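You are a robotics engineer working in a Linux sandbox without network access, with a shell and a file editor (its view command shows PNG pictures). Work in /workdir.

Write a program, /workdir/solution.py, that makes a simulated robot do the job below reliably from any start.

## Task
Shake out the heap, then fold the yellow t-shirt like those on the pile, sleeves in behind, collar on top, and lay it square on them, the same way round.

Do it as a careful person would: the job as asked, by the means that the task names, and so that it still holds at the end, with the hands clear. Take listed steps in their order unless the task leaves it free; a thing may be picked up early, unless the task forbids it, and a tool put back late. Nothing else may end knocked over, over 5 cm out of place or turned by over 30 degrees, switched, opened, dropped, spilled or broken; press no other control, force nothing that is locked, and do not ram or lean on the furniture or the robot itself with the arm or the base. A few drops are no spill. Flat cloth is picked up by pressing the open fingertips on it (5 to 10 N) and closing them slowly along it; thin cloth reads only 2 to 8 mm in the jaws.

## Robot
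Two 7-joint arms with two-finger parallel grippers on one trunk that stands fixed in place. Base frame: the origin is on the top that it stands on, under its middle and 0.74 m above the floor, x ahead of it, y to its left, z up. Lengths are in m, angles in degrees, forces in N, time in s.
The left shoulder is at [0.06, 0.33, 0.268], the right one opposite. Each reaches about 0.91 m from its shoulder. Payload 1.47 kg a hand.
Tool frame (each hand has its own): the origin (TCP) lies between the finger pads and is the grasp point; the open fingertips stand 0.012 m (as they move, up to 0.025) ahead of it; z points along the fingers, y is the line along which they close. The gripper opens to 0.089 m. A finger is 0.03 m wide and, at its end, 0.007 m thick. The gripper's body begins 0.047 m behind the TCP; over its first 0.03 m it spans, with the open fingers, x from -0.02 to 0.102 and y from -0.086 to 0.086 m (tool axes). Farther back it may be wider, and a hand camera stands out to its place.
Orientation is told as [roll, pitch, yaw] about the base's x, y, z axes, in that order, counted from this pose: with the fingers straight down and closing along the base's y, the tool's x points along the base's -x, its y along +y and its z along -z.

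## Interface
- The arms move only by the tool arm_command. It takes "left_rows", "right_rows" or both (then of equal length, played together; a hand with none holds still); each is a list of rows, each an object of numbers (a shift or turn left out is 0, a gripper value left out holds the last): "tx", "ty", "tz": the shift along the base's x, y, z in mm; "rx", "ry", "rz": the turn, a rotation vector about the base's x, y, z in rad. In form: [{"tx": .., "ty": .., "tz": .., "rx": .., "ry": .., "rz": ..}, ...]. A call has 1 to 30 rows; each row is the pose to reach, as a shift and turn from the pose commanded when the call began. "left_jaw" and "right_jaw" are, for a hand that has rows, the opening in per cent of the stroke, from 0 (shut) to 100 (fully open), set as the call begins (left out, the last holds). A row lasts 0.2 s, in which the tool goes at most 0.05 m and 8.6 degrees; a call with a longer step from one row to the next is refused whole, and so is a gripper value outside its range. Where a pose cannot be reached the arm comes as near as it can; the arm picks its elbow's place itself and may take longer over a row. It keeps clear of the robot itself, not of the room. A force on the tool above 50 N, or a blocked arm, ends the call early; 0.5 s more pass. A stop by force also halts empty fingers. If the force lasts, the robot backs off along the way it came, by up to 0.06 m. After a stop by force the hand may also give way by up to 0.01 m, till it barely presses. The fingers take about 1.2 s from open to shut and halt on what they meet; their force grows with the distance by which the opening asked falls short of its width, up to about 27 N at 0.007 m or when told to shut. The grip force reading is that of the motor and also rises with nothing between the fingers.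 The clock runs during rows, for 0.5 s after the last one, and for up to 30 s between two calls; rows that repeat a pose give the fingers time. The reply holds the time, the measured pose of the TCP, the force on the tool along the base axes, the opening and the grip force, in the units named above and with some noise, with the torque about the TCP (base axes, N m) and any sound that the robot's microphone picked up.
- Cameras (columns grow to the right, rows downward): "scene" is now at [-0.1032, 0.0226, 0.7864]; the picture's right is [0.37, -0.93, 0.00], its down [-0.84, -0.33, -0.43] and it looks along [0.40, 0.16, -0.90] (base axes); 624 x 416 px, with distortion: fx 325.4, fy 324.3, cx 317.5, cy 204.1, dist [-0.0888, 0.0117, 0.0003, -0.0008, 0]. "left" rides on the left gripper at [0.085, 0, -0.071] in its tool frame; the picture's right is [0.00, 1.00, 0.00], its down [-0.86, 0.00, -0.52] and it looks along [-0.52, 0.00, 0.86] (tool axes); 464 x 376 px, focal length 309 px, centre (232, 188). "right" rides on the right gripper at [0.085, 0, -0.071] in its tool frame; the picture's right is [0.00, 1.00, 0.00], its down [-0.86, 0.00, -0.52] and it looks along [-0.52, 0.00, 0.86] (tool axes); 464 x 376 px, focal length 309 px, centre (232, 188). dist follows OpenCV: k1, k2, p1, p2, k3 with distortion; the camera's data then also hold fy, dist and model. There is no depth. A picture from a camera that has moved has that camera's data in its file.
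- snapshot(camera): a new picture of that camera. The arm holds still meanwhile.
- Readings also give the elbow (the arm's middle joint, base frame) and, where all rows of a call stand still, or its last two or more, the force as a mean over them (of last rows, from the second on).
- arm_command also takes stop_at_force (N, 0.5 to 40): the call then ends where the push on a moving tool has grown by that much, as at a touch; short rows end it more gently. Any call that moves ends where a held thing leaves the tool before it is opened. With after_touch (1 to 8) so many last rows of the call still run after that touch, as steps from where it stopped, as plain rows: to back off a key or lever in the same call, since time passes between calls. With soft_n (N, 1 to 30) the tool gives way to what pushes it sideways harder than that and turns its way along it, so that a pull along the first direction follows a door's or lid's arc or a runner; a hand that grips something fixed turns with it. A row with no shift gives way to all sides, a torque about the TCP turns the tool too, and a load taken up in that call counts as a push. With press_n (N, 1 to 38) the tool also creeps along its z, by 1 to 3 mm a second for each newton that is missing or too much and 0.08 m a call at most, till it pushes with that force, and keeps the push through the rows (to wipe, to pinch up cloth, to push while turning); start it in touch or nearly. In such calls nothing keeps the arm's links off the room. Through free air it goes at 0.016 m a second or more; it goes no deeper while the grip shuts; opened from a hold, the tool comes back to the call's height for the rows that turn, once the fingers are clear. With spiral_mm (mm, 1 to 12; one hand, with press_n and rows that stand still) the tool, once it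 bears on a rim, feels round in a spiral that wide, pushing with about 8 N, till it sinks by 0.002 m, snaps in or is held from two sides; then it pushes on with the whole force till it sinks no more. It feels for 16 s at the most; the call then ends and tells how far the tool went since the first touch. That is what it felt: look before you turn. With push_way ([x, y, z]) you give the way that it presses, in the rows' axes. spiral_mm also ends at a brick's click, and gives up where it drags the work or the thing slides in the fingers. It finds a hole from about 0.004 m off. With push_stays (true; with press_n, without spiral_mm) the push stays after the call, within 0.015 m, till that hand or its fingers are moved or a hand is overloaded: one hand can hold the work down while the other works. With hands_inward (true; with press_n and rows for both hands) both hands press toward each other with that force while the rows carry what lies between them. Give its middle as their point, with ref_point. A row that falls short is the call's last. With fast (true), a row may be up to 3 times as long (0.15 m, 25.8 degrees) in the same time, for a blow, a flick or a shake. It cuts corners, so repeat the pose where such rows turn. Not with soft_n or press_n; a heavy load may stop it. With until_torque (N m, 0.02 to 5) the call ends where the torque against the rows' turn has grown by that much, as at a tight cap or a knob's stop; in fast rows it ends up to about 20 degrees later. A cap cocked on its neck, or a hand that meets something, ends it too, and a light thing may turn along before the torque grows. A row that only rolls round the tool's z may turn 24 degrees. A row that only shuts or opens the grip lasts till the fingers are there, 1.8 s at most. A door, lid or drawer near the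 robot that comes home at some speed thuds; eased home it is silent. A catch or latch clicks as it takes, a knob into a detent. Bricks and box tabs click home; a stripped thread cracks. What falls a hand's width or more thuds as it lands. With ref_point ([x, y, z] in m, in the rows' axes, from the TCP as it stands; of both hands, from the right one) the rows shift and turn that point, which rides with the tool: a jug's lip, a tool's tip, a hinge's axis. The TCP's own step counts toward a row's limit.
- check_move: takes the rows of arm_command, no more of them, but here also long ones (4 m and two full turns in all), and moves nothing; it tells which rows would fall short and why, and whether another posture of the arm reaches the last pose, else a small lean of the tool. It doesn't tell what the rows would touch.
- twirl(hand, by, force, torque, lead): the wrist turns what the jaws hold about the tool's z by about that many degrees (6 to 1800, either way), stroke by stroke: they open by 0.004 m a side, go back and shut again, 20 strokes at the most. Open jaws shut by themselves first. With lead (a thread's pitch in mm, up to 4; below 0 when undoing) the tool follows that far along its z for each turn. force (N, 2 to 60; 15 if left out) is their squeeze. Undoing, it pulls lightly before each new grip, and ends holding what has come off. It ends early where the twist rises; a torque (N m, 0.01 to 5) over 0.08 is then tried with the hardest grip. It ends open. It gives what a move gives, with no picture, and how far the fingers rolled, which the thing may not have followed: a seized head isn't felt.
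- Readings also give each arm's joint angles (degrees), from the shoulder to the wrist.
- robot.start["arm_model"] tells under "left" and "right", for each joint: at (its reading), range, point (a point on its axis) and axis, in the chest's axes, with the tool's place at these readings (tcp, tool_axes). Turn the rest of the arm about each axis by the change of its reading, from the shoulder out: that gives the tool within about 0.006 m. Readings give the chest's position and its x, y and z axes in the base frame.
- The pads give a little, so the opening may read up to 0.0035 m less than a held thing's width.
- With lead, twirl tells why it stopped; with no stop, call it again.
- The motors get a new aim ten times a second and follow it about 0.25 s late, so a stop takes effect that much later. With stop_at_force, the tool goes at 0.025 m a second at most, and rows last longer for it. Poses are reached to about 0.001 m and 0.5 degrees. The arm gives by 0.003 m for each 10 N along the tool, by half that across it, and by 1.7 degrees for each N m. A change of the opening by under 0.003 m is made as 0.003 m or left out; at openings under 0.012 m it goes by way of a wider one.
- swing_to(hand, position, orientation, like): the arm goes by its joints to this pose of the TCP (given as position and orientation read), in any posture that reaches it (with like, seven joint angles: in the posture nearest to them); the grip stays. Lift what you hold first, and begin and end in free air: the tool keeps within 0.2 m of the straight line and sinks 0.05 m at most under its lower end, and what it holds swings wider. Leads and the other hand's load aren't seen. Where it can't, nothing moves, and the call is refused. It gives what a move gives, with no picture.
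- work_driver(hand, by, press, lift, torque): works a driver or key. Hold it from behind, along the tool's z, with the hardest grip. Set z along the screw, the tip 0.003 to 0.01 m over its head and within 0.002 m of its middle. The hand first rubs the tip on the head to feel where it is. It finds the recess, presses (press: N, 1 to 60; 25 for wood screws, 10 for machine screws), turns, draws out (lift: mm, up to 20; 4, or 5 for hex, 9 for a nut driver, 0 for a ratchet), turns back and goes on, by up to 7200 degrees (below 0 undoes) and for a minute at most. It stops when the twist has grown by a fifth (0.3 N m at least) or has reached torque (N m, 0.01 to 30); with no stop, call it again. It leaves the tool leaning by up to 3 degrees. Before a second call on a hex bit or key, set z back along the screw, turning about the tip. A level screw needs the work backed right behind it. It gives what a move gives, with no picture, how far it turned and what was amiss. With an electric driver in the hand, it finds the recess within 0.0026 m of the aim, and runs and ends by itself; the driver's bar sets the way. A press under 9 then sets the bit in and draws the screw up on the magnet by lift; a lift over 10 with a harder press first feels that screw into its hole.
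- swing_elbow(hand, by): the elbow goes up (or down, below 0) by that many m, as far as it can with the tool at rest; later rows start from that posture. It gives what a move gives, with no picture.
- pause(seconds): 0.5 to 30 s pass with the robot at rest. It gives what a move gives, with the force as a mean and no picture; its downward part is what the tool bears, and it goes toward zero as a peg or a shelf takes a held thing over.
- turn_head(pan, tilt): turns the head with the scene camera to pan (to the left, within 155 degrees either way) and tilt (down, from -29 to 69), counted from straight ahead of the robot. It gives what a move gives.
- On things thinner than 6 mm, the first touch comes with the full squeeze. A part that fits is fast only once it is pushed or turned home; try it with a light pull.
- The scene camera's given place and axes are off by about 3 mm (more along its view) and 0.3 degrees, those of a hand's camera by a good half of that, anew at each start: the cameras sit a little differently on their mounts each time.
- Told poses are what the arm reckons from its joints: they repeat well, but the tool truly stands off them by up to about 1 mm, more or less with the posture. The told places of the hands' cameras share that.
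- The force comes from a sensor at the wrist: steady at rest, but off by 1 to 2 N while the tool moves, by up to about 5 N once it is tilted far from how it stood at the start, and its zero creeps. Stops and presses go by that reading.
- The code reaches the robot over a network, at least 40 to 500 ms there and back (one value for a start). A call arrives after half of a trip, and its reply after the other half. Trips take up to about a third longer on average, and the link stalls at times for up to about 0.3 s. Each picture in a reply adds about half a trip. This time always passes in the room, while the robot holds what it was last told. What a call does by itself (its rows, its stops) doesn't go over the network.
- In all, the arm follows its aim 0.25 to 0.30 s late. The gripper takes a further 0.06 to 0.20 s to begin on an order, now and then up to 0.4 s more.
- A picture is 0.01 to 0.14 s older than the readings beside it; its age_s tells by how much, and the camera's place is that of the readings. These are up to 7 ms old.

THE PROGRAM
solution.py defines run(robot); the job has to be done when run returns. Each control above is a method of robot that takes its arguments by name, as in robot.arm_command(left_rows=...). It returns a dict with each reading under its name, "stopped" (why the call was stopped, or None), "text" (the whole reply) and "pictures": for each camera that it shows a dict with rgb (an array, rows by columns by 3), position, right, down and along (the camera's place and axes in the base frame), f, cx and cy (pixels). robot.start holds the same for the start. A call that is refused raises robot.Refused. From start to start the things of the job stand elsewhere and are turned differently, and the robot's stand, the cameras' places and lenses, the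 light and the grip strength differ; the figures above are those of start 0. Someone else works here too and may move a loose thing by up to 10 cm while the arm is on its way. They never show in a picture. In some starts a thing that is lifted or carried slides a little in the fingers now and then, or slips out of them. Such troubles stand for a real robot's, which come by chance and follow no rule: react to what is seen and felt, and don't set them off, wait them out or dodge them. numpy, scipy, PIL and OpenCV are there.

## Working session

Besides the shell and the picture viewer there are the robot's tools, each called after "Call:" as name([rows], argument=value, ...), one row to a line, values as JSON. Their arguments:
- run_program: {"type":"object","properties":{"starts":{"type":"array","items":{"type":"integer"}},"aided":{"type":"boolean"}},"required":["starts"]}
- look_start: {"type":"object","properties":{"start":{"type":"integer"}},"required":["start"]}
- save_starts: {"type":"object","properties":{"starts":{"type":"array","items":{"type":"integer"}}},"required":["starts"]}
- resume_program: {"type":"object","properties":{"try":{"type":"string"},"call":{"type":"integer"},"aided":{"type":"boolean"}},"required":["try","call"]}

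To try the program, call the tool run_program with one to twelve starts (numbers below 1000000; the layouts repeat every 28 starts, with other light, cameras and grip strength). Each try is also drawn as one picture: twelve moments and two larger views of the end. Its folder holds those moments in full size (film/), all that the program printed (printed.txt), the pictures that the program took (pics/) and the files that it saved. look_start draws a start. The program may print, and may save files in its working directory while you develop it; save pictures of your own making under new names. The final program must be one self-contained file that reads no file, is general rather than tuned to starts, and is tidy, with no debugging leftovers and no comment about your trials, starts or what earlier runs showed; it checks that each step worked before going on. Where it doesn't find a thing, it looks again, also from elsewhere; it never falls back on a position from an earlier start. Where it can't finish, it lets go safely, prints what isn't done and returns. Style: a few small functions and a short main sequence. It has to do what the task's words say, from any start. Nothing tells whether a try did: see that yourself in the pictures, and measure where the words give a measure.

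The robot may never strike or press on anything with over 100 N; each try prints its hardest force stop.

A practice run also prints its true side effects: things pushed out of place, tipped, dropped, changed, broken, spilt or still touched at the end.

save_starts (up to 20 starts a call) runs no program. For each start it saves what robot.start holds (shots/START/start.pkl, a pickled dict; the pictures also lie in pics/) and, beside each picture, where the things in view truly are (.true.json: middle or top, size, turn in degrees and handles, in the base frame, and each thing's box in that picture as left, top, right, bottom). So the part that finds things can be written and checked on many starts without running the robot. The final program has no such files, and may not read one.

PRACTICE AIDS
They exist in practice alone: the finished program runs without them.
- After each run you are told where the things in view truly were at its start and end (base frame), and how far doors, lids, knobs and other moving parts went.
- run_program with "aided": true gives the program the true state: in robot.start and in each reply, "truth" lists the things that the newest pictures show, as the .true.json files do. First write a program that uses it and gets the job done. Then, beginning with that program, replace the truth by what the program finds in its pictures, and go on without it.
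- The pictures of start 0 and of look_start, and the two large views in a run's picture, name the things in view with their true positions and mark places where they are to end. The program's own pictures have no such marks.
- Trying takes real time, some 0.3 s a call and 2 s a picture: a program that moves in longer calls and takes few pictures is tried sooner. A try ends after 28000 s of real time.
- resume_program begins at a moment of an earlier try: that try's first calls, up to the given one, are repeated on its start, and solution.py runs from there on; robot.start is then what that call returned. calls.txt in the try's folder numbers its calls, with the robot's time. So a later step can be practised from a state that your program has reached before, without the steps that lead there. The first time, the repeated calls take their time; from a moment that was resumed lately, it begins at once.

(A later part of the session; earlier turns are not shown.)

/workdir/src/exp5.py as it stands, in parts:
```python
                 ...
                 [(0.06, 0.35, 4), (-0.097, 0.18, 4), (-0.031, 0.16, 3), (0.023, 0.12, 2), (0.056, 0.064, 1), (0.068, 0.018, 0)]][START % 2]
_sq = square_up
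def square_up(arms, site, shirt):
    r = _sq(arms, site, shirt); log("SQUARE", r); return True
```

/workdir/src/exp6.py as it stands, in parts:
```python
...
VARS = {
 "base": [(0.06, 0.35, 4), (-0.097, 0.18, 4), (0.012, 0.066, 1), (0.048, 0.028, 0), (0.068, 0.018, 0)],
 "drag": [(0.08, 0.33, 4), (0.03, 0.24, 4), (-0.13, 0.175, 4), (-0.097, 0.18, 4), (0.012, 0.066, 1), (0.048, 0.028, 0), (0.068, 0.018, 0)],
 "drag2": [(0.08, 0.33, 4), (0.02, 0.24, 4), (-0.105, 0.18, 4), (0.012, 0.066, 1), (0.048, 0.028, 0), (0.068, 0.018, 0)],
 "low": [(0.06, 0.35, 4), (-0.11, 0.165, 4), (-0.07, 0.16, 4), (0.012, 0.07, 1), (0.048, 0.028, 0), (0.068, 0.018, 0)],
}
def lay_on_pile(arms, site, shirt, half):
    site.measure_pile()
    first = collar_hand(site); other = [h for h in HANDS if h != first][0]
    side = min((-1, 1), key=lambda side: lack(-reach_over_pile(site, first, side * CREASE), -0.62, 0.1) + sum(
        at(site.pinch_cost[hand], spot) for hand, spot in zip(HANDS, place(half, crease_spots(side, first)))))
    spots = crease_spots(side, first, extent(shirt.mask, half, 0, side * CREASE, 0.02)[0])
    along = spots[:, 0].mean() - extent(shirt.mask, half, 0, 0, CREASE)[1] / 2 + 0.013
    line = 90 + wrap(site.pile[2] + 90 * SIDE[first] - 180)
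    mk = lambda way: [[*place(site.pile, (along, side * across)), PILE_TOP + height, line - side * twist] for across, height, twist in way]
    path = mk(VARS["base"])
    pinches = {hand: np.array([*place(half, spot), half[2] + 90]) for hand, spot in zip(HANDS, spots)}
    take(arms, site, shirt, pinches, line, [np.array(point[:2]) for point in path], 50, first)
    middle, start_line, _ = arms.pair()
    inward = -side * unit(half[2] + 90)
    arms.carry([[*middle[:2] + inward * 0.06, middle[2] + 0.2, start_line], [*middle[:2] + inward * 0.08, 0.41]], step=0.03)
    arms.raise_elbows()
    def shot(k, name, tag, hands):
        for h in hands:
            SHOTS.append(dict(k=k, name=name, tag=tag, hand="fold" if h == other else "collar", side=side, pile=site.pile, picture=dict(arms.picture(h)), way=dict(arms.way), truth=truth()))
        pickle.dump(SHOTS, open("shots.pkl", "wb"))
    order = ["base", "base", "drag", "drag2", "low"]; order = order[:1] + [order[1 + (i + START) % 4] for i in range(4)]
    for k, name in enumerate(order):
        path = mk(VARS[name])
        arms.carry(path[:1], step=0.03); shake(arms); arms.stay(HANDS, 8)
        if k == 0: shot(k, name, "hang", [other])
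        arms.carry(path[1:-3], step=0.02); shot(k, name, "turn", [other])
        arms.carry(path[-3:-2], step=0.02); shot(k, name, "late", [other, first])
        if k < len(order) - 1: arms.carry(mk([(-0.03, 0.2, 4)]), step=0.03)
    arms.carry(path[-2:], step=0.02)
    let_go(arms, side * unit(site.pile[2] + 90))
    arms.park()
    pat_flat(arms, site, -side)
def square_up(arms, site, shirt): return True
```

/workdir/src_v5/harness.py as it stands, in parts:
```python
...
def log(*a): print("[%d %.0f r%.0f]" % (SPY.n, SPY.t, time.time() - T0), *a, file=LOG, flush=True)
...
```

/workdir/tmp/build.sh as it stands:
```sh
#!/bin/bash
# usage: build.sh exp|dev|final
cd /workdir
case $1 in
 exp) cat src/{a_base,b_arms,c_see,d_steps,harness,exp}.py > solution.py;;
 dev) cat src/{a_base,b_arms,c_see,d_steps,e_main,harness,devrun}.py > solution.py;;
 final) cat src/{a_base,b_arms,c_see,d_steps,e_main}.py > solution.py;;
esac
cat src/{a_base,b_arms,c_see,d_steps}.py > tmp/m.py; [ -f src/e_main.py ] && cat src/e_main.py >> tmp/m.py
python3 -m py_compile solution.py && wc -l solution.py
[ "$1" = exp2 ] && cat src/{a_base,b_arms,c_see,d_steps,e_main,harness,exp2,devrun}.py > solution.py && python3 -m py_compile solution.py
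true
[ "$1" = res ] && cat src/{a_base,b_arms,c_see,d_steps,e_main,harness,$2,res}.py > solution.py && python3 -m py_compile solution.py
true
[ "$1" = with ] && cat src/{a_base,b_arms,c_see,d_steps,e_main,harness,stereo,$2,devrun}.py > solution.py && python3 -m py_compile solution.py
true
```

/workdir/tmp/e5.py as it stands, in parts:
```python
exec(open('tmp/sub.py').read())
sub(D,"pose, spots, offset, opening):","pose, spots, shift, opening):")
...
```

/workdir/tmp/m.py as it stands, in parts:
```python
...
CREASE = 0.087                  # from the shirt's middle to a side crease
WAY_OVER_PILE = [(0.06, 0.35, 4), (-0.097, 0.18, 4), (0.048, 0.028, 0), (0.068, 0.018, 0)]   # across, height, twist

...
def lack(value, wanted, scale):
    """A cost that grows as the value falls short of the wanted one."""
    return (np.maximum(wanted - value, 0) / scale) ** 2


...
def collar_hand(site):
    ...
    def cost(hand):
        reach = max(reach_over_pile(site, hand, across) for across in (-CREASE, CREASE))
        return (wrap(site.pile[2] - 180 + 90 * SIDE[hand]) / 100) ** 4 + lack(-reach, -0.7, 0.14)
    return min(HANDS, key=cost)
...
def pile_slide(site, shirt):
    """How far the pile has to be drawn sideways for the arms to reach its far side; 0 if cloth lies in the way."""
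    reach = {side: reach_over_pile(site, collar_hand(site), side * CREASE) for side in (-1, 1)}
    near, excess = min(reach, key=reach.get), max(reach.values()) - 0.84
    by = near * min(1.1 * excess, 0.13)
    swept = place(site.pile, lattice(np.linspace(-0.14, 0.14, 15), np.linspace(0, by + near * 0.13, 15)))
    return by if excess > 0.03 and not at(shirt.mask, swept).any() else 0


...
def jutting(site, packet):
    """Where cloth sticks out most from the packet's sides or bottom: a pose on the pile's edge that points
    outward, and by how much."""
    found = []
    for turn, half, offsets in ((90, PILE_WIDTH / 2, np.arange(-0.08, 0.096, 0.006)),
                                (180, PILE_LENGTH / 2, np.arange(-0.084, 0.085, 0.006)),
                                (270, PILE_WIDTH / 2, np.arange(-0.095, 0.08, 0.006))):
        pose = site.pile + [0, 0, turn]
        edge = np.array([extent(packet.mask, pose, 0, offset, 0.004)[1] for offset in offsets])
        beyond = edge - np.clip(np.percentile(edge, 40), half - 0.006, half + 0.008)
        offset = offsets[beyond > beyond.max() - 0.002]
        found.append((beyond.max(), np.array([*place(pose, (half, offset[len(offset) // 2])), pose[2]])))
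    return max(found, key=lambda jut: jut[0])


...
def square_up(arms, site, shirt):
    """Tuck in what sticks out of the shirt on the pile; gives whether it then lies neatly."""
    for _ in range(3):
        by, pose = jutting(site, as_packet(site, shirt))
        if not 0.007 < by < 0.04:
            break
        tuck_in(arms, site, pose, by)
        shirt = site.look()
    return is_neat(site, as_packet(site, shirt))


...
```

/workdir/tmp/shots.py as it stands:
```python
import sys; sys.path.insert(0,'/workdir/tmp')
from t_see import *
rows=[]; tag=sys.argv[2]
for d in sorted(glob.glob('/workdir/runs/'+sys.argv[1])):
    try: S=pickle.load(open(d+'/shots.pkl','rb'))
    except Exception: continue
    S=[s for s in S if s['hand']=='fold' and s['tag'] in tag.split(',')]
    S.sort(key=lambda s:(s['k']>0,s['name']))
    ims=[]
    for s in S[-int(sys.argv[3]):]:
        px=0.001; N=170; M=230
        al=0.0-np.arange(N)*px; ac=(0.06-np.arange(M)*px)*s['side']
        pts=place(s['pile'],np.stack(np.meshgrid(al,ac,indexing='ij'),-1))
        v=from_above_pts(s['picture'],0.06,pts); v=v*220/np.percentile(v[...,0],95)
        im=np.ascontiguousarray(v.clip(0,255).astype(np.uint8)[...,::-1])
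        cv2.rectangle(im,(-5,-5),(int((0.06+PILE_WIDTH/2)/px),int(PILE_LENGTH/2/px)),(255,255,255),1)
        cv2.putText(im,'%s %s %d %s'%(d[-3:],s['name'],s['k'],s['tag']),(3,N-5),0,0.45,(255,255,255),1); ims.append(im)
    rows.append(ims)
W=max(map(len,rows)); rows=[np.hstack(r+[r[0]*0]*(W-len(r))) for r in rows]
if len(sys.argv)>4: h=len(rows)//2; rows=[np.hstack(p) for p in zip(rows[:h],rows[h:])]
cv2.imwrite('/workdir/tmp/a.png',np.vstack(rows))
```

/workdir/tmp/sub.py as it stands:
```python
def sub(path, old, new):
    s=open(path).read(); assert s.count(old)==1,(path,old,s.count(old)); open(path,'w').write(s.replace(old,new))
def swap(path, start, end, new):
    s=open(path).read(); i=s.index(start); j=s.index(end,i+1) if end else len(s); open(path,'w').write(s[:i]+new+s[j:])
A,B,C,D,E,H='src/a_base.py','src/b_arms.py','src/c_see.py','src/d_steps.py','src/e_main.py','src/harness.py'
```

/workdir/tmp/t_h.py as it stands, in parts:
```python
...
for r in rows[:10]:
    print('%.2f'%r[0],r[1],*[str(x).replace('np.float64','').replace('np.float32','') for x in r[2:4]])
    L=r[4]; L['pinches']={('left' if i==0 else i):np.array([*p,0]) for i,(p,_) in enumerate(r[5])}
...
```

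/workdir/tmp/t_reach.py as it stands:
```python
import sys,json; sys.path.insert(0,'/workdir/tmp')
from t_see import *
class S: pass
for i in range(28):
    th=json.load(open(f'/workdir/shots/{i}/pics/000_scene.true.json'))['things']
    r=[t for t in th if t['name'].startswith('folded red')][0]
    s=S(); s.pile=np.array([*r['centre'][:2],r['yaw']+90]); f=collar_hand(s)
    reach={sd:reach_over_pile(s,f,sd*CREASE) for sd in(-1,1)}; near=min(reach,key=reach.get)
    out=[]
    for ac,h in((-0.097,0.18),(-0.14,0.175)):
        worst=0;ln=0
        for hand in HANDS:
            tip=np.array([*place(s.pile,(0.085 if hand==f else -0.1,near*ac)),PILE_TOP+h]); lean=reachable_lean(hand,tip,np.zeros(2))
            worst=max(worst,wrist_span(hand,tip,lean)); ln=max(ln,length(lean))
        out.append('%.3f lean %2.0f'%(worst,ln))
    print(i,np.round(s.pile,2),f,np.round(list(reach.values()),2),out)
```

```bash
cd /workdir && cat > tmp/e6.py <<'EOF'
exec(open('tmp/sub.py').read())
swap(A,'WAY_OVER_PILE =','\nCELL =','''WAY_OVER_PILE = [                # of the held crease: across the pile, height above it, twist
    (0.075, 0.33, 4), (0.025, 0.24, 4), (-0.135, 0.175, 4), (-0.1, 0.18, 4), (0.048, 0.028, 0), (0.068, 0.018, 0)]
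''')
sub(D,'lack(-reach, -0.7, 0.14)','lack(-reach, -0.7, 0.12)')
sub(D,'max(reach.values()) - 0.84','max(reach.values()) - 0.82')
sub(D,'min(1.1 * excess, 0.13)','min(1.1 * excess, 0.14)')
sub(D,'half + 0.008)','half + 0.015)')
sub(D,'0.007 < by < 0.04','0.01 < by < 0.04')
s=open('src/exp6.py').read()
i=s.index('    order = ['); j=s.index('    for k, name in enumerate')
s=s[:i]+'    order = ["drag"] * (1 + (START // 2) % 2)\n'+s[j:]
i=s.index(' "drag": '); j=s.index(' "drag2"')
s=s[:i]+' "drag": [*WAY_OVER_PILE[:4], (0.011, 0.066, 1), *WAY_OVER_PILE[4:]],\n'+s[j:]
s=s.replace('mk(VARS["base"])','mk(VARS["drag"])').replace('        if k == 0: shot(k, name, "hang", [other])\n','').replace('[other, first]','[other]')
s=s.replace('def square_up(arms, site, shirt): return True\n','''_sq = square_up
def square_up(arms, site, shirt):
    r = _sq(arms, site, shirt); log("SQUARE", r); return True
''')
open('src/exp7.py','w').write(s)
EOF
python3 tmp/e6.py; bash tmp/build.sh with exp7; python3 tmp/t_reach.py | sed -n '10p;17p;28p'
```

```text
1160 solution.py
9 [  0.52   0.24 164.  ] right [0.79 0.62] ['0.614 lean 31', '0.614 lean 41']
16 [  0.51   0.46 183.  ] right [0.95 0.79] ['0.685 lean 85', '0.724 lean 85']
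27 [  0.47   0.26 156.  ] left [0.83 0.66] ['0.612 lean 41', '0.614 lean 54']
```

Call:
run_program(starts=[365,367,369,370,372,373,378,379,380,382,383,391], aided=true)

```text
start 365: the program ran to its end; ended at 261 s after 126 calls; force stops 0; side effects: none; picture: runs/035_start365/film.png
truly, at the start (base frame, m): yellow t-shirt middle [0.229, 0.05, 0.028], its own corners (two of the hem, then the upper outer ends) [[0.268, -0.002, 0.002], [0.298, 0.085, 0.002], [0.29, 0.125, 0.001], [0.214, -0.042, 0.001]], the middle of its top edge [0.162, 0.127, 0.002], 21% lying open; folded red t-shirt middle [0.495, 0.1, 0.039], turned 44.0 degrees; folded blue t-shirt middle [0.495, 0.114, 0.018], turned 41.0 degrees; bamboo board middle [0.493, 0.107, 0.004], turned 42.0 degrees
truly, at the end (base frame, m): yellow t-shirt middle [0.504, 0.1, 0.063], its own corners (two of the hem, then the upper outer ends) [[0.483, 0.173, 0.053], [0.483, 0.228, 0.053], [0.474, 0.075, 0.06], [0.49, 0.141, 0.051]], the middle of its top edge [0.437, 0.188, 0.053], 26% lying open
Done: the shirt lies folded on the pile.

start 367: the program ran to its end; ended at 264 s after 131 calls; force stops 0; side effects: none; picture: runs/035_start367/film.png
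truly, at the start (base frame, m): yellow t-shirt middle [0.437, -0.016, 0.028], its own corners (two of the hem, then the upper outer ends) [[0.5, -0.033, 0.002], [0.471, 0.054, 0.002], [0.44, 0.08, 0.001], [0.482, -0.098, 0.001]], the middle of its top edge [0.337, 0.003, 0.002], 20% lying open; folded red t-shirt middle [0.459, 0.33, 0.039], turned 109.0 degrees; folded blue t-shirt middle [0.446, 0.331, 0.018], turned 107.0 degrees; bamboo board middle [0.451, 0.331, 0.004], turned 108.0 degrees
truly, at the end (base frame, m): yellow t-shirt middle [0.465, 0.326, 0.061], its own corners (two of the hem, then the upper outer ends) [[0.398, 0.256, 0.051], [0.392, 0.321, 0.056], [0.425, 0.265, 0.05], [0.432, 0.343, 0.066]], the middle of its top edge [0.359, 0.28, 0.051], 29% lying open
Done: the shirt lies folded on the pile.

start 369: the program ran to its end; ended at 249 s after 123 calls; force stops 0; side effects: none; picture: runs/035_start369/film.png
truly, at the start (base frame, m): yellow t-shirt middle [0.505, 0.079, 0.028], its own corners (two of the hem, then the upper outer ends) [[0.563, 0.049, 0.002], [0.552, 0.14, 0.002], [0.528, 0.173, 0.001], [0.532, -0.011, 0.001]], the middle of its top edge [0.411, 0.119, 0.002], 20% lying open; folded red t-shirt middle [0.482, 0.331, 0.039], turned 117.0 degrees; folded blue t-shirt middle [0.47, 0.336, 0.018], turned 114.0 degrees; bamboo board middle [0.475, 0.331, 0.004], turned 115.0 degrees
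truly, at the end (base frame, m): yellow t-shirt middle [0.484, 0.326, 0.062], its own corners (two of the hem, then the upper outer ends) [[0.415, 0.283, 0.053], [0.403, 0.312, 0.062], [0.478, 0.282, 0.052], [0.446, 0.329, 0.059]], the middle of its top edge [0.374, 0.282, 0.048], 28% lying open
Done: the shirt lies folded on the pile.

start 370: the program ran to its end; ended at 278 s after 133 calls; force stops 0; side effects: none; picture: runs/035_start370/film.png
truly, at the start (base frame, m): yellow t-shirt middle [0.331, 0.049, 0.028], its own corners (two of the hem, then the upper outer ends) [[0.357, -0.011, 0.002], [0.407, 0.066, 0.002], [0.408, 0.107, 0.001], [0.296, -0.037, 0.001]], the middle of its top edge [0.284, 0.139, 0.002], 20% lying open; folded red t-shirt middle [0.569, 0.199, 0.039], turned 36.0 degrees; folded blue t-shirt middle [0.573, 0.216, 0.018], turned 34.0 degrees; bamboo board middle [0.568, 0.206, 0.004], turned 35.0 degrees
truly, at the end (base frame, m): yellow t-shirt middle [0.574, 0.192, 0.06], its own corners (two of the hem, then the upper outer ends) [[0.481, 0.251, 0.051], [0.533, 0.253, 0.052], [0.526, 0.187, 0.05], [0.587, 0.229, 0.06]], the middle of its top edge [0.504, 0.285, 0.051], 29% lying open
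Done: the shirt lies folded on the pile.

start 372: the program ran to its end; ended at 289 s after 124 calls; force stops 0; side effects: none; picture: runs/035_start372/film.png
truly, at the start (base frame, m): yellow t-shirt middle [0.412, -0.04, 0.028], its own corners (two of the hem, then the upper outer ends) [[0.456, 0.008, 0.002], [0.365, 0.021, 0.002], [0.327, 0.006, 0.001], [0.505, -0.037, 0.001]], the middle of its top edge [0.349, -0.121, 0.002], 20% lying open; folded red t-shirt middle [0.248, 0.143, 0.039], turned 137.0 degrees; folded blue t-shirt middle [0.235, 0.14, 0.018], turned 134.0 degrees; bamboo board middle [0.241, 0.14, 0.004], turned 135.0 degrees
truly, at the end (base frame, m): yellow t-shirt middle [0.249, 0.144, 0.061], its own corners (two of the hem, then the upper outer ends) [[0.201, 0.075, 0.051], [0.186, 0.107, 0.061], [0.25, 0.097, 0.065], [0.191, 0.129, 0.051]], the middle of its top edge [0.154, 0.072, 0.055], 29% lying open
Done: the shirt lies folded on the pile.

start 373: the program ran to its end; ended at 241 s after 124 calls; force stops 0; side effects: none; picture: runs/035_start373/film.png
truly, at the start (base frame, m): yellow t-shirt middle [0.416, -0.006, 0.028], its own corners (two of the hem, then the upper outer ends) [[0.481, -0.016, 0.002], [0.442, 0.067, 0.002], [0.408, 0.09, 0.001], [0.47, -0.082, 0.001]], the middle of its top edge [0.315, 0.002, 0.002], 20% lying open; folded red t-shirt middle [0.521, 0.239, 0.039], turned 74.0 degrees; folded blue t-shirt middle [0.514, 0.25, 0.018], turned 72.0 degrees; bamboo board middle [0.515, 0.244, 0.004], turned 73.0 degrees
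truly, at the end (base frame, m): yellow t-shirt middle [0.514, 0.234, 0.062], its own corners (two of the hem, then the upper outer ends) [[0.406, 0.225, 0.051], [0.437, 0.277, 0.051], [0.486, 0.204, 0.051], [0.511, 0.275, 0.072]], the middle of its top edge [0.411, 0.269, 0.052], 27% lying open
Done: the shirt lies folded on the pile.

start 378: the program ran to its end; ended at 368 s after 170 calls; force stops 0; side effects: none; picture: runs/035_start378/film.png
truly, at the start (base frame, m): yellow t-shirt middle [0.365, 0.04, 0.028], its own corners (two of the hem, then the upper outer ends) [[0.416, -0.001, 0.002], [0.424, 0.091, 0.002], [0.407, 0.128, 0.001], [0.373, -0.053, 0.001]], the middle of its top edge [0.281, 0.099, 0.002], 21% lying open; folded red t-shirt middle [0.597, 0.171, 0.039], turned 46.0 degrees; folded blue t-shirt middle [0.595, 0.184, 0.018], turned 43.0 degrees; bamboo board middle [0.595, 0.178, 0.004], turned 45.0 degrees
truly, at the end (base frame, m): yellow t-shirt middle [0.633, 0.161, 0.059], its own corners (two of the hem, then the upper outer ends) [[0.653, 0.208, 0.057], [0.702, 0.065, 0.002], [0.539, 0.187, 0.051], [0.626, 0.232, 0.055]], the middle of its top edge [0.51, 0.237, 0.051], 32% lying open
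Done: the shirt lies folded on the pile.

start 379: the program ran to its end; ended at 260 s after 133 calls; force stops 0; side effects: none; picture: runs/035_start379/film.png
truly, at the start (base frame, m): yellow t-shirt middle [0.321, 0.035, 0.028], its own corners (two of the hem, then the upper outer ends) [[0.338, -0.029, 0.002], [0.398, 0.04, 0.002], [0.406, 0.08, 0.001], [0.273, -0.045, 0.001]], the middle of its top edge [0.288, 0.131, 0.002], 21% lying open; folded red t-shirt middle [0.567, 0.201, 0.039], turned 53.0 degrees; folded blue t-shirt middle [0.559, 0.211, 0.018], turned 50.0 degrees; bamboo board middle [0.564, 0.208, 0.004], turned 52.0 degrees
truly, at the end (base frame, m): yellow t-shirt middle [0.575, 0.196, 0.06], its own corners (two of the hem, then the upper outer ends) [[0.493, 0.238, 0.052], [0.531, 0.271, 0.051], [0.541, 0.182, 0.051], [0.553, 0.243, 0.058]], the middle of its top edge [0.478, 0.266, 0.051], 30% lying open
Done: the shirt lies folded on the pile.

start 380: the program ran to its end; ended at 299 s after 150 calls; force stops 0; side effects: none; picture: runs/035_start380/film.png
truly, at the start (base frame, m): yellow t-shirt middle [0.48, 0.184, 0.028], its own corners (two of the hem, then the upper outer ends) [[0.545, 0.172, 0.002], [0.508, 0.256, 0.002], [0.475, 0.28, 0.001], [0.532, 0.106, 0.001]], the middle of its top edge [0.379, 0.195, 0.002], 20% lying open; folded red t-shirt middle [0.511, 0.462, 0.039], turned 93.0 degrees; folded blue t-shirt middle [0.498, 0.468, 0.018], turned 91.0 degrees; bamboo board middle [0.504, 0.465, 0.004], turned 92.0 degrees
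truly, at the end (base frame, m): yellow t-shirt middle [0.514, 0.456, 0.061], its own corners (two of the hem, then the upper outer ends) [[0.428, 0.44, 0.06], [0.424, 0.489, 0.052], [0.49, 0.415, 0.051], [0.481, 0.496, 0.066]], the middle of its top edge [0.404, 0.447, 0.051], 28% lying open
Done: the shirt lies folded on the pile.

start 382: the program ran to its end; ended at 279 s after 133 calls; force stops 0; side effects: none; picture: runs/035_start382/film.png
truly, at the start (base frame, m): yellow t-shirt middle [0.305, 0.151, 0.028], its own corners (two of the hem, then the upper outer ends) [[0.344, 0.098, 0.002], [0.375, 0.185, 0.002], [0.367, 0.225, 0.001], [0.29, 0.058, 0.001]], the middle of its top edge [0.239, 0.228, 0.002], 20% lying open; folded red t-shirt middle [0.573, 0.233, 0.039], turned 27.0 degrees; folded blue t-shirt middle [0.575, 0.244, 0.018], turned 25.0 degrees; bamboo board middle [0.573, 0.24, 0.004], turned 26.0 degrees
truly, at the end (base frame, m): yellow t-shirt middle [0.576, 0.223, 0.063], its own corners (two of the hem, then the upper outer ends) [[0.576, 0.288, 0.061], [0.594, 0.337, 0.051], [0.554, 0.194, 0.051], [0.57, 0.286, 0.05]], the middle of its top edge [0.546, 0.336, 0.051], 28% lying open
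Done: the shirt lies folded on the pile.

start 383: the program ran to its end; ended at 308 s after 134 calls; force stops 0; side effects: none; picture: runs/035_start383/film.png
truly, at the start (base frame, m): yellow t-shirt middle [0.131, 0.019, 0.028], its own corners (two of the hem, then the upper outer ends) [[0.184, -0.021, 0.002], [0.189, 0.071, 0.002], [0.17, 0.107, 0.001], [0.143, -0.074, 0.001]], the middle of its top edge [0.046, 0.074, 0.002], 21% lying open; folded red t-shirt middle [0.361, 0.139, 0.039], turned 37.0 degrees; folded blue t-shirt middle [0.365, 0.156, 0.018], turned 35.0 degrees; bamboo board middle [0.359, 0.146, 0.004], turned 36.0 degrees
truly, at the end (base frame, m): yellow t-shirt middle [0.367, 0.132, 0.062], its own corners (two of the hem, then the upper outer ends) [[0.312, 0.192, 0.051], [0.36, 0.208, 0.055], [0.328, 0.129, 0.058], [0.38, 0.182, 0.05]], the middle of its top edge [0.301, 0.229, 0.051], 28% lying open
Done: the shirt lies folded on the pile.

start 391: the program ran to its end; ended at 268 s after 132 calls; force stops 0; side effects: none; picture: runs/035_start391/film.png
truly, at the start (base frame, m): yellow t-shirt middle [0.413, -0.088, 0.028], its own corners (two of the hem, then the upper outer ends) [[0.464, -0.13, 0.002], [0.473, -0.038, 0.002], [0.456, -0.001, 0.001], [0.421, -0.181, 0.001]], the middle of its top edge [0.33, -0.029, 0.002], 20% lying open; folded red t-shirt middle [0.466, 0.262, 0.039], turned 66.0 degrees; folded blue t-shirt middle [0.461, 0.268, 0.018], turned 64.0 degrees; bamboo board middle [0.461, 0.268, 0.004], turned 65.0 degrees
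truly, at the end (base frame, m): yellow t-shirt middle [0.474, 0.264, 0.062], its own corners (two of the hem, then the upper outer ends) [[0.389, 0.279, 0.054], [0.406, 0.312, 0.051], [0.438, 0.227, 0.05], [0.441, 0.296, 0.06]], the middle of its top edge [0.371, 0.315, 0.052], 28% lying open
Done: the shirt lies folded on the pile.
```

```bash
cd /workdir; python3 tmp/shots.py '035*' turn,late 4 two; cp tmp/a.png tmp/b.png; python3 tmp/packets.py '035*'; grep -E "SETBACK|SQUARE" runs/035*/log.txt | cut -c1-200
```

```text
runs/035_start365/log.txt:[126 261 r1748] SQUARE True
runs/035_start367/log.txt:[131 264 r1734] SQUARE True
runs/035_start369/log.txt:[123 249 r1442] SQUARE True
runs/035_start370/log.txt:[133 278 r1763] SQUARE True
runs/035_start372/log.txt:[124 289 r1760] SQUARE True
runs/035_start373/log.txt:[124 241 r1278] SQUARE True
runs/035_start378/log.txt:[170 367 r1757] SQUARE False
runs/035_start379/log.txt:[133 260 r1491] SQUARE True
runs/035_start380/log.txt:[137 272 r1463] SQUARE True
runs/035_start382/log.txt:[133 279 r1514] SQUARE True
runs/035_start383/log.txt:[134 308 r1677] SQUARE True
runs/035_start391/log.txt:[132 268 r1624] SQUARE True
```

View /workdir/tmp/b.png

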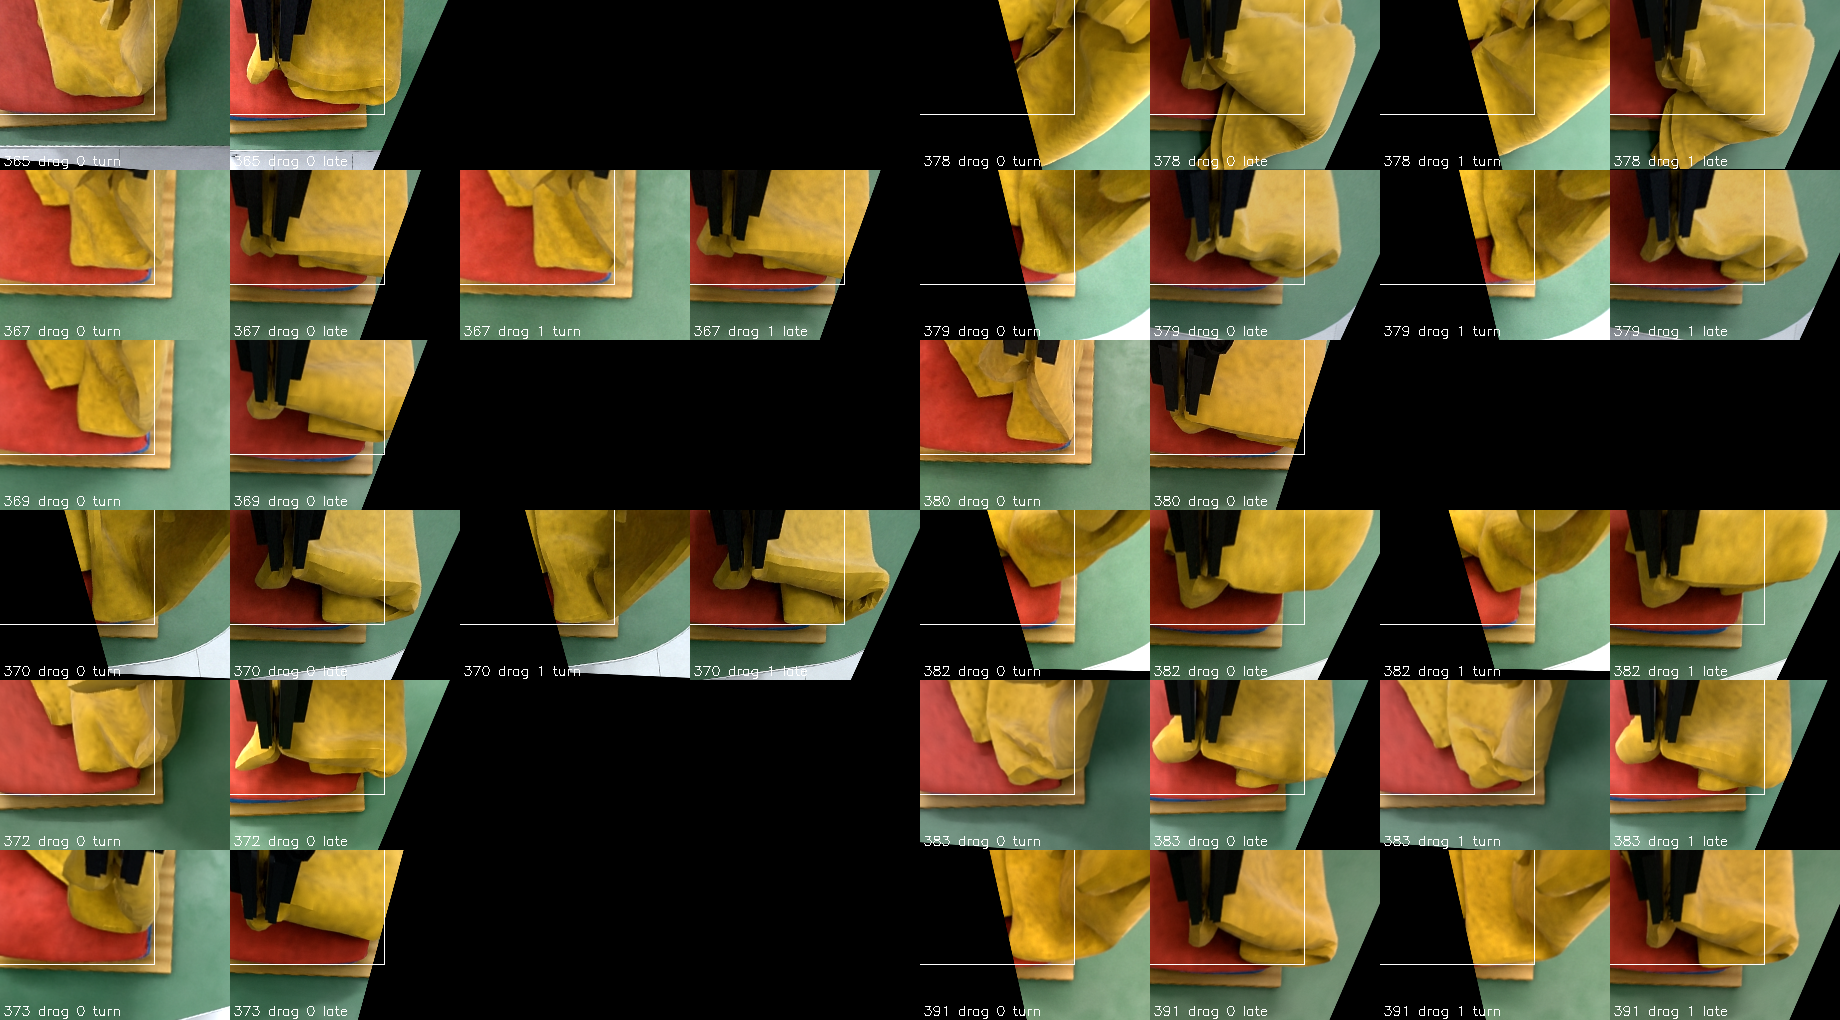

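View /workdir/tmp/a.png

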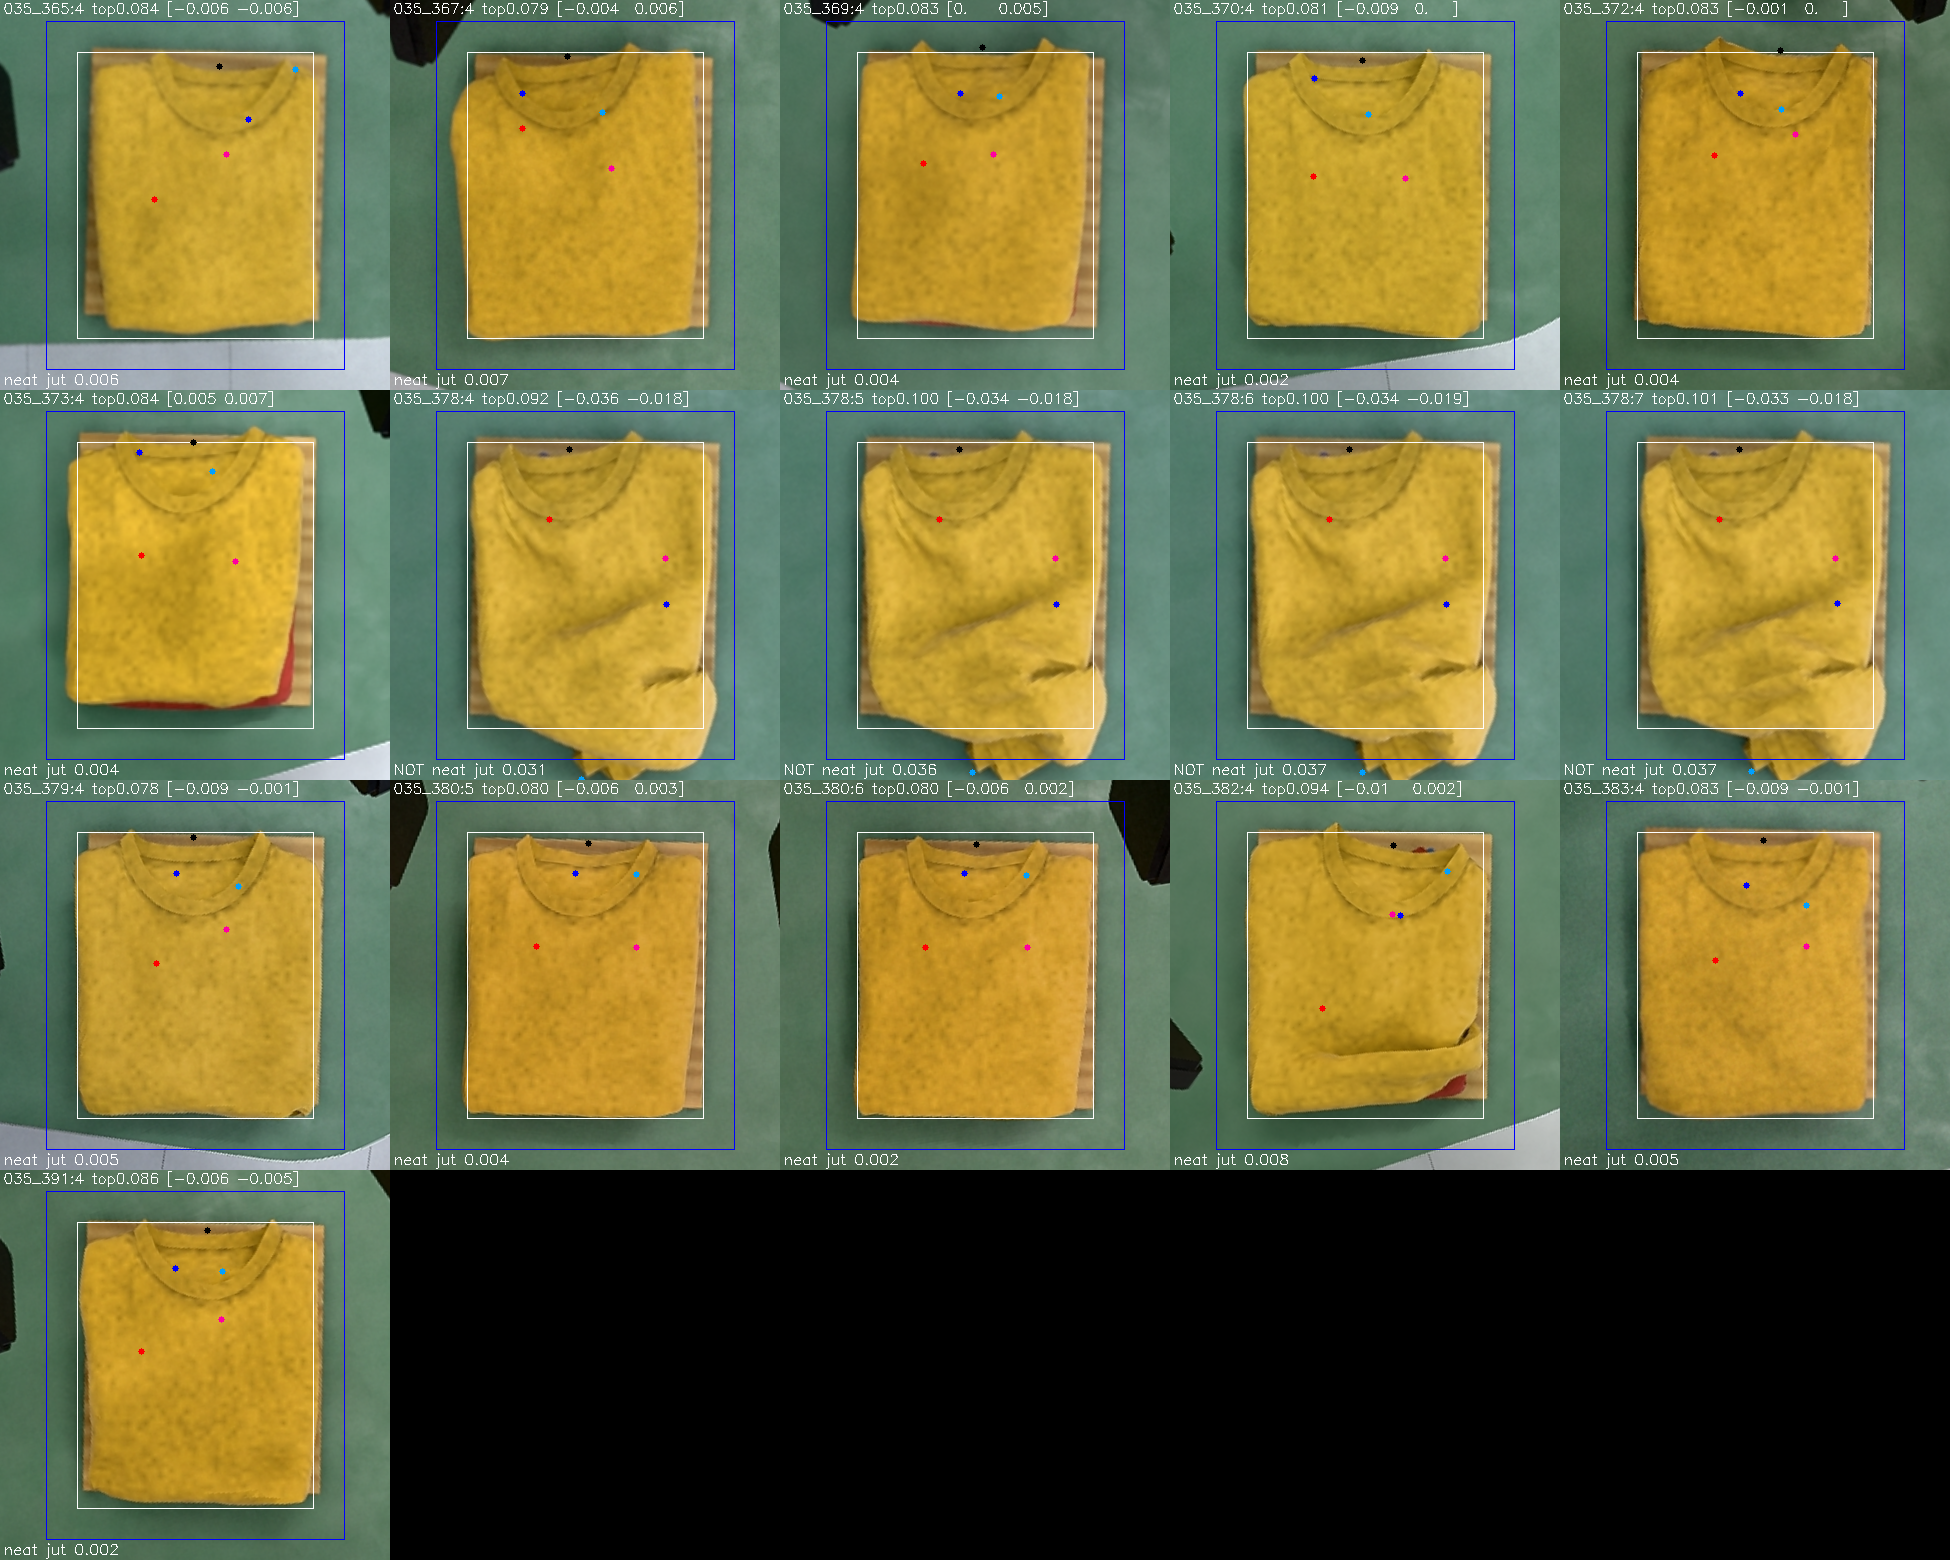

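```bash
cd /workdir && for r in runs/035_start*; do echo $r $(grep -h "closed" $r/log.txt | tail -2 | sed 's/np.float64//g' | cut -d']' -f2- | tr '\n' ' '); done; cat tmp/looks.py | head -20; python3 tmp/looks.py runs/035_start378 runs/035_start382 runs/034_start354
```

```text
runs/035_start365 closed {'left': (0.004, (0.005)), 'right': (0.004, (0.001))} closed {'left': (0.006, (0.004)), 'right': (0.0048, (0.003))}
runs/035_start367 closed {'left': (0.0044, (0.002)), 'right': (0.0044, (0.002))} closed {'left': (0.0063, (0.004)), 'right': (0.0053, (0.003))}
runs/035_start369 closed {'left': (0.0043, (0.002)), 'right': (0.0036, (0.002))} closed {'left': (0.0049, (0.004)), 'right': (0.0072, (0.004))}
runs/035_start370 closed {'left': (0.004, (0.002)), 'right': (0.004, (0.002))} closed {'left': (0.0067, (0.004)), 'right': (0.0064, (0.005))}
runs/035_start372 closed {'left': (0.0036, (0.002)), 'right': (0.004, (0.002))} closed {'left': (0.0061, (0.004)), 'right': (0.0061, (0.004))}
runs/035_start373 closed {'left': (0.0043, (0.002)), 'right': (0.0036, (0.002))} closed {'left': (0.0069, (0.004)), 'right': (0.0063, (0.004))}
runs/035_start378 closed {'left': (0.0, (0.161))} closed {'left': (0.0, (0.159))}
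runs/035_start379 closed {'left': (0.004, (0.002)), 'right': (0.0036, (0.002))} closed {'left': (0.0068, (0.003)), 'right': (0.006, (0.004))}
runs/035_start380 closed {'left': (0.0036, (0.002)), 'right': (0.0039, (0.002))} closed {'left': (0.0051, (0.003)), 'right': (0.0069, (0.003))}
runs/035_start382 closed {'left': (0.004, (0.001)), 'right': (0.0036, (0.001))} closed {'left': (0.0068, (0.003)), 'right': (0.0044, (0.003))}
runs/035_start383 closed {'left': (0.0045, (0.002)), 'right': (0.0055, (0.002))} closed {'left': (0.0055, (0.003)), 'right': (0.0065, (0.003))}
runs/035_start391 closed {'left': (0.004, (0.002)), 'right': (0.004, (0.001))} closed {'left': (0.0064, (0.004)), 'right': (0.0048, (0.004))}
"""looks.py RUNDIR... : ortho views of every look, with mask, truth and pinches -> tmp/a.png"""
import sys,pickle; sys.path.insert(0,'/workdir/tmp')
from m import *
def unpack(b): return np.unpackbits(b)[:GRID.shape[0]*GRID.shape[1]].reshape(GRID.shape[:2])>0
def from_above_pts(picture,heights,points):
    rays = np.dstack([points, np.broadcast_to(heights, points.shape[:2])]) - picture["position"]
    ahead = np.maximum(rays @ picture["along"], 1e-3)
    x, y = rays @ picture["right"] / ahead, rays @ picture["down"] / ahead
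    k1, k2, p1, p2, k3 = picture.get("dist", np.zeros(5)); r = np.minimum(x * x + y * y, 3); radial = 1 + k1 * r + k2 * r ** 2 + k3 * r ** 3
    column = picture["cx"] + picture["f"] * (x * radial + 2 * p1 * x * y + p2 * (r + 2 * x * x))
    row = picture["cy"] + picture.get("fy", picture["f"]) * (y * radial + p1 * (r + 2 * y * y) + 2 * p2 * x * y)
    return cv2.remap(picture["rgb"].astype(np.float32), column.astype(np.float32), row.astype(np.float32), cv2.INTER_LINEAR)
def tile(L,name,half=0.3,px=0.0022,centre=None,contour=True):
    sh=unpack(L['shirt']); c=centre_of(sh) if centre is None else centre
    n=int(2*half/px); a=(np.arange(n)-n/2)*px
    pts=np.stack(np.meshgrid(c[0]-a,c[1]-a,indexing='ij'),-1)
    on=(np.abs(local(L['pile'],pts))-(PILE_LENGTH/2,PILE_WIDTH/2)).clip(0); h=PILE_TOP*np.clip(1-length(on)/0.04,0,1)+0.005
    im=np.ascontiguousarray(from_above_pts(L['picture'],h,pts).clip(0,255).astype(np.uint8)[...,::-1])
    P=lambda p:tuple(np.rint(((c-np.asarray(p)[:2])/px+n/2)[::-1]).astype(int).tolist())
    if contour:
```

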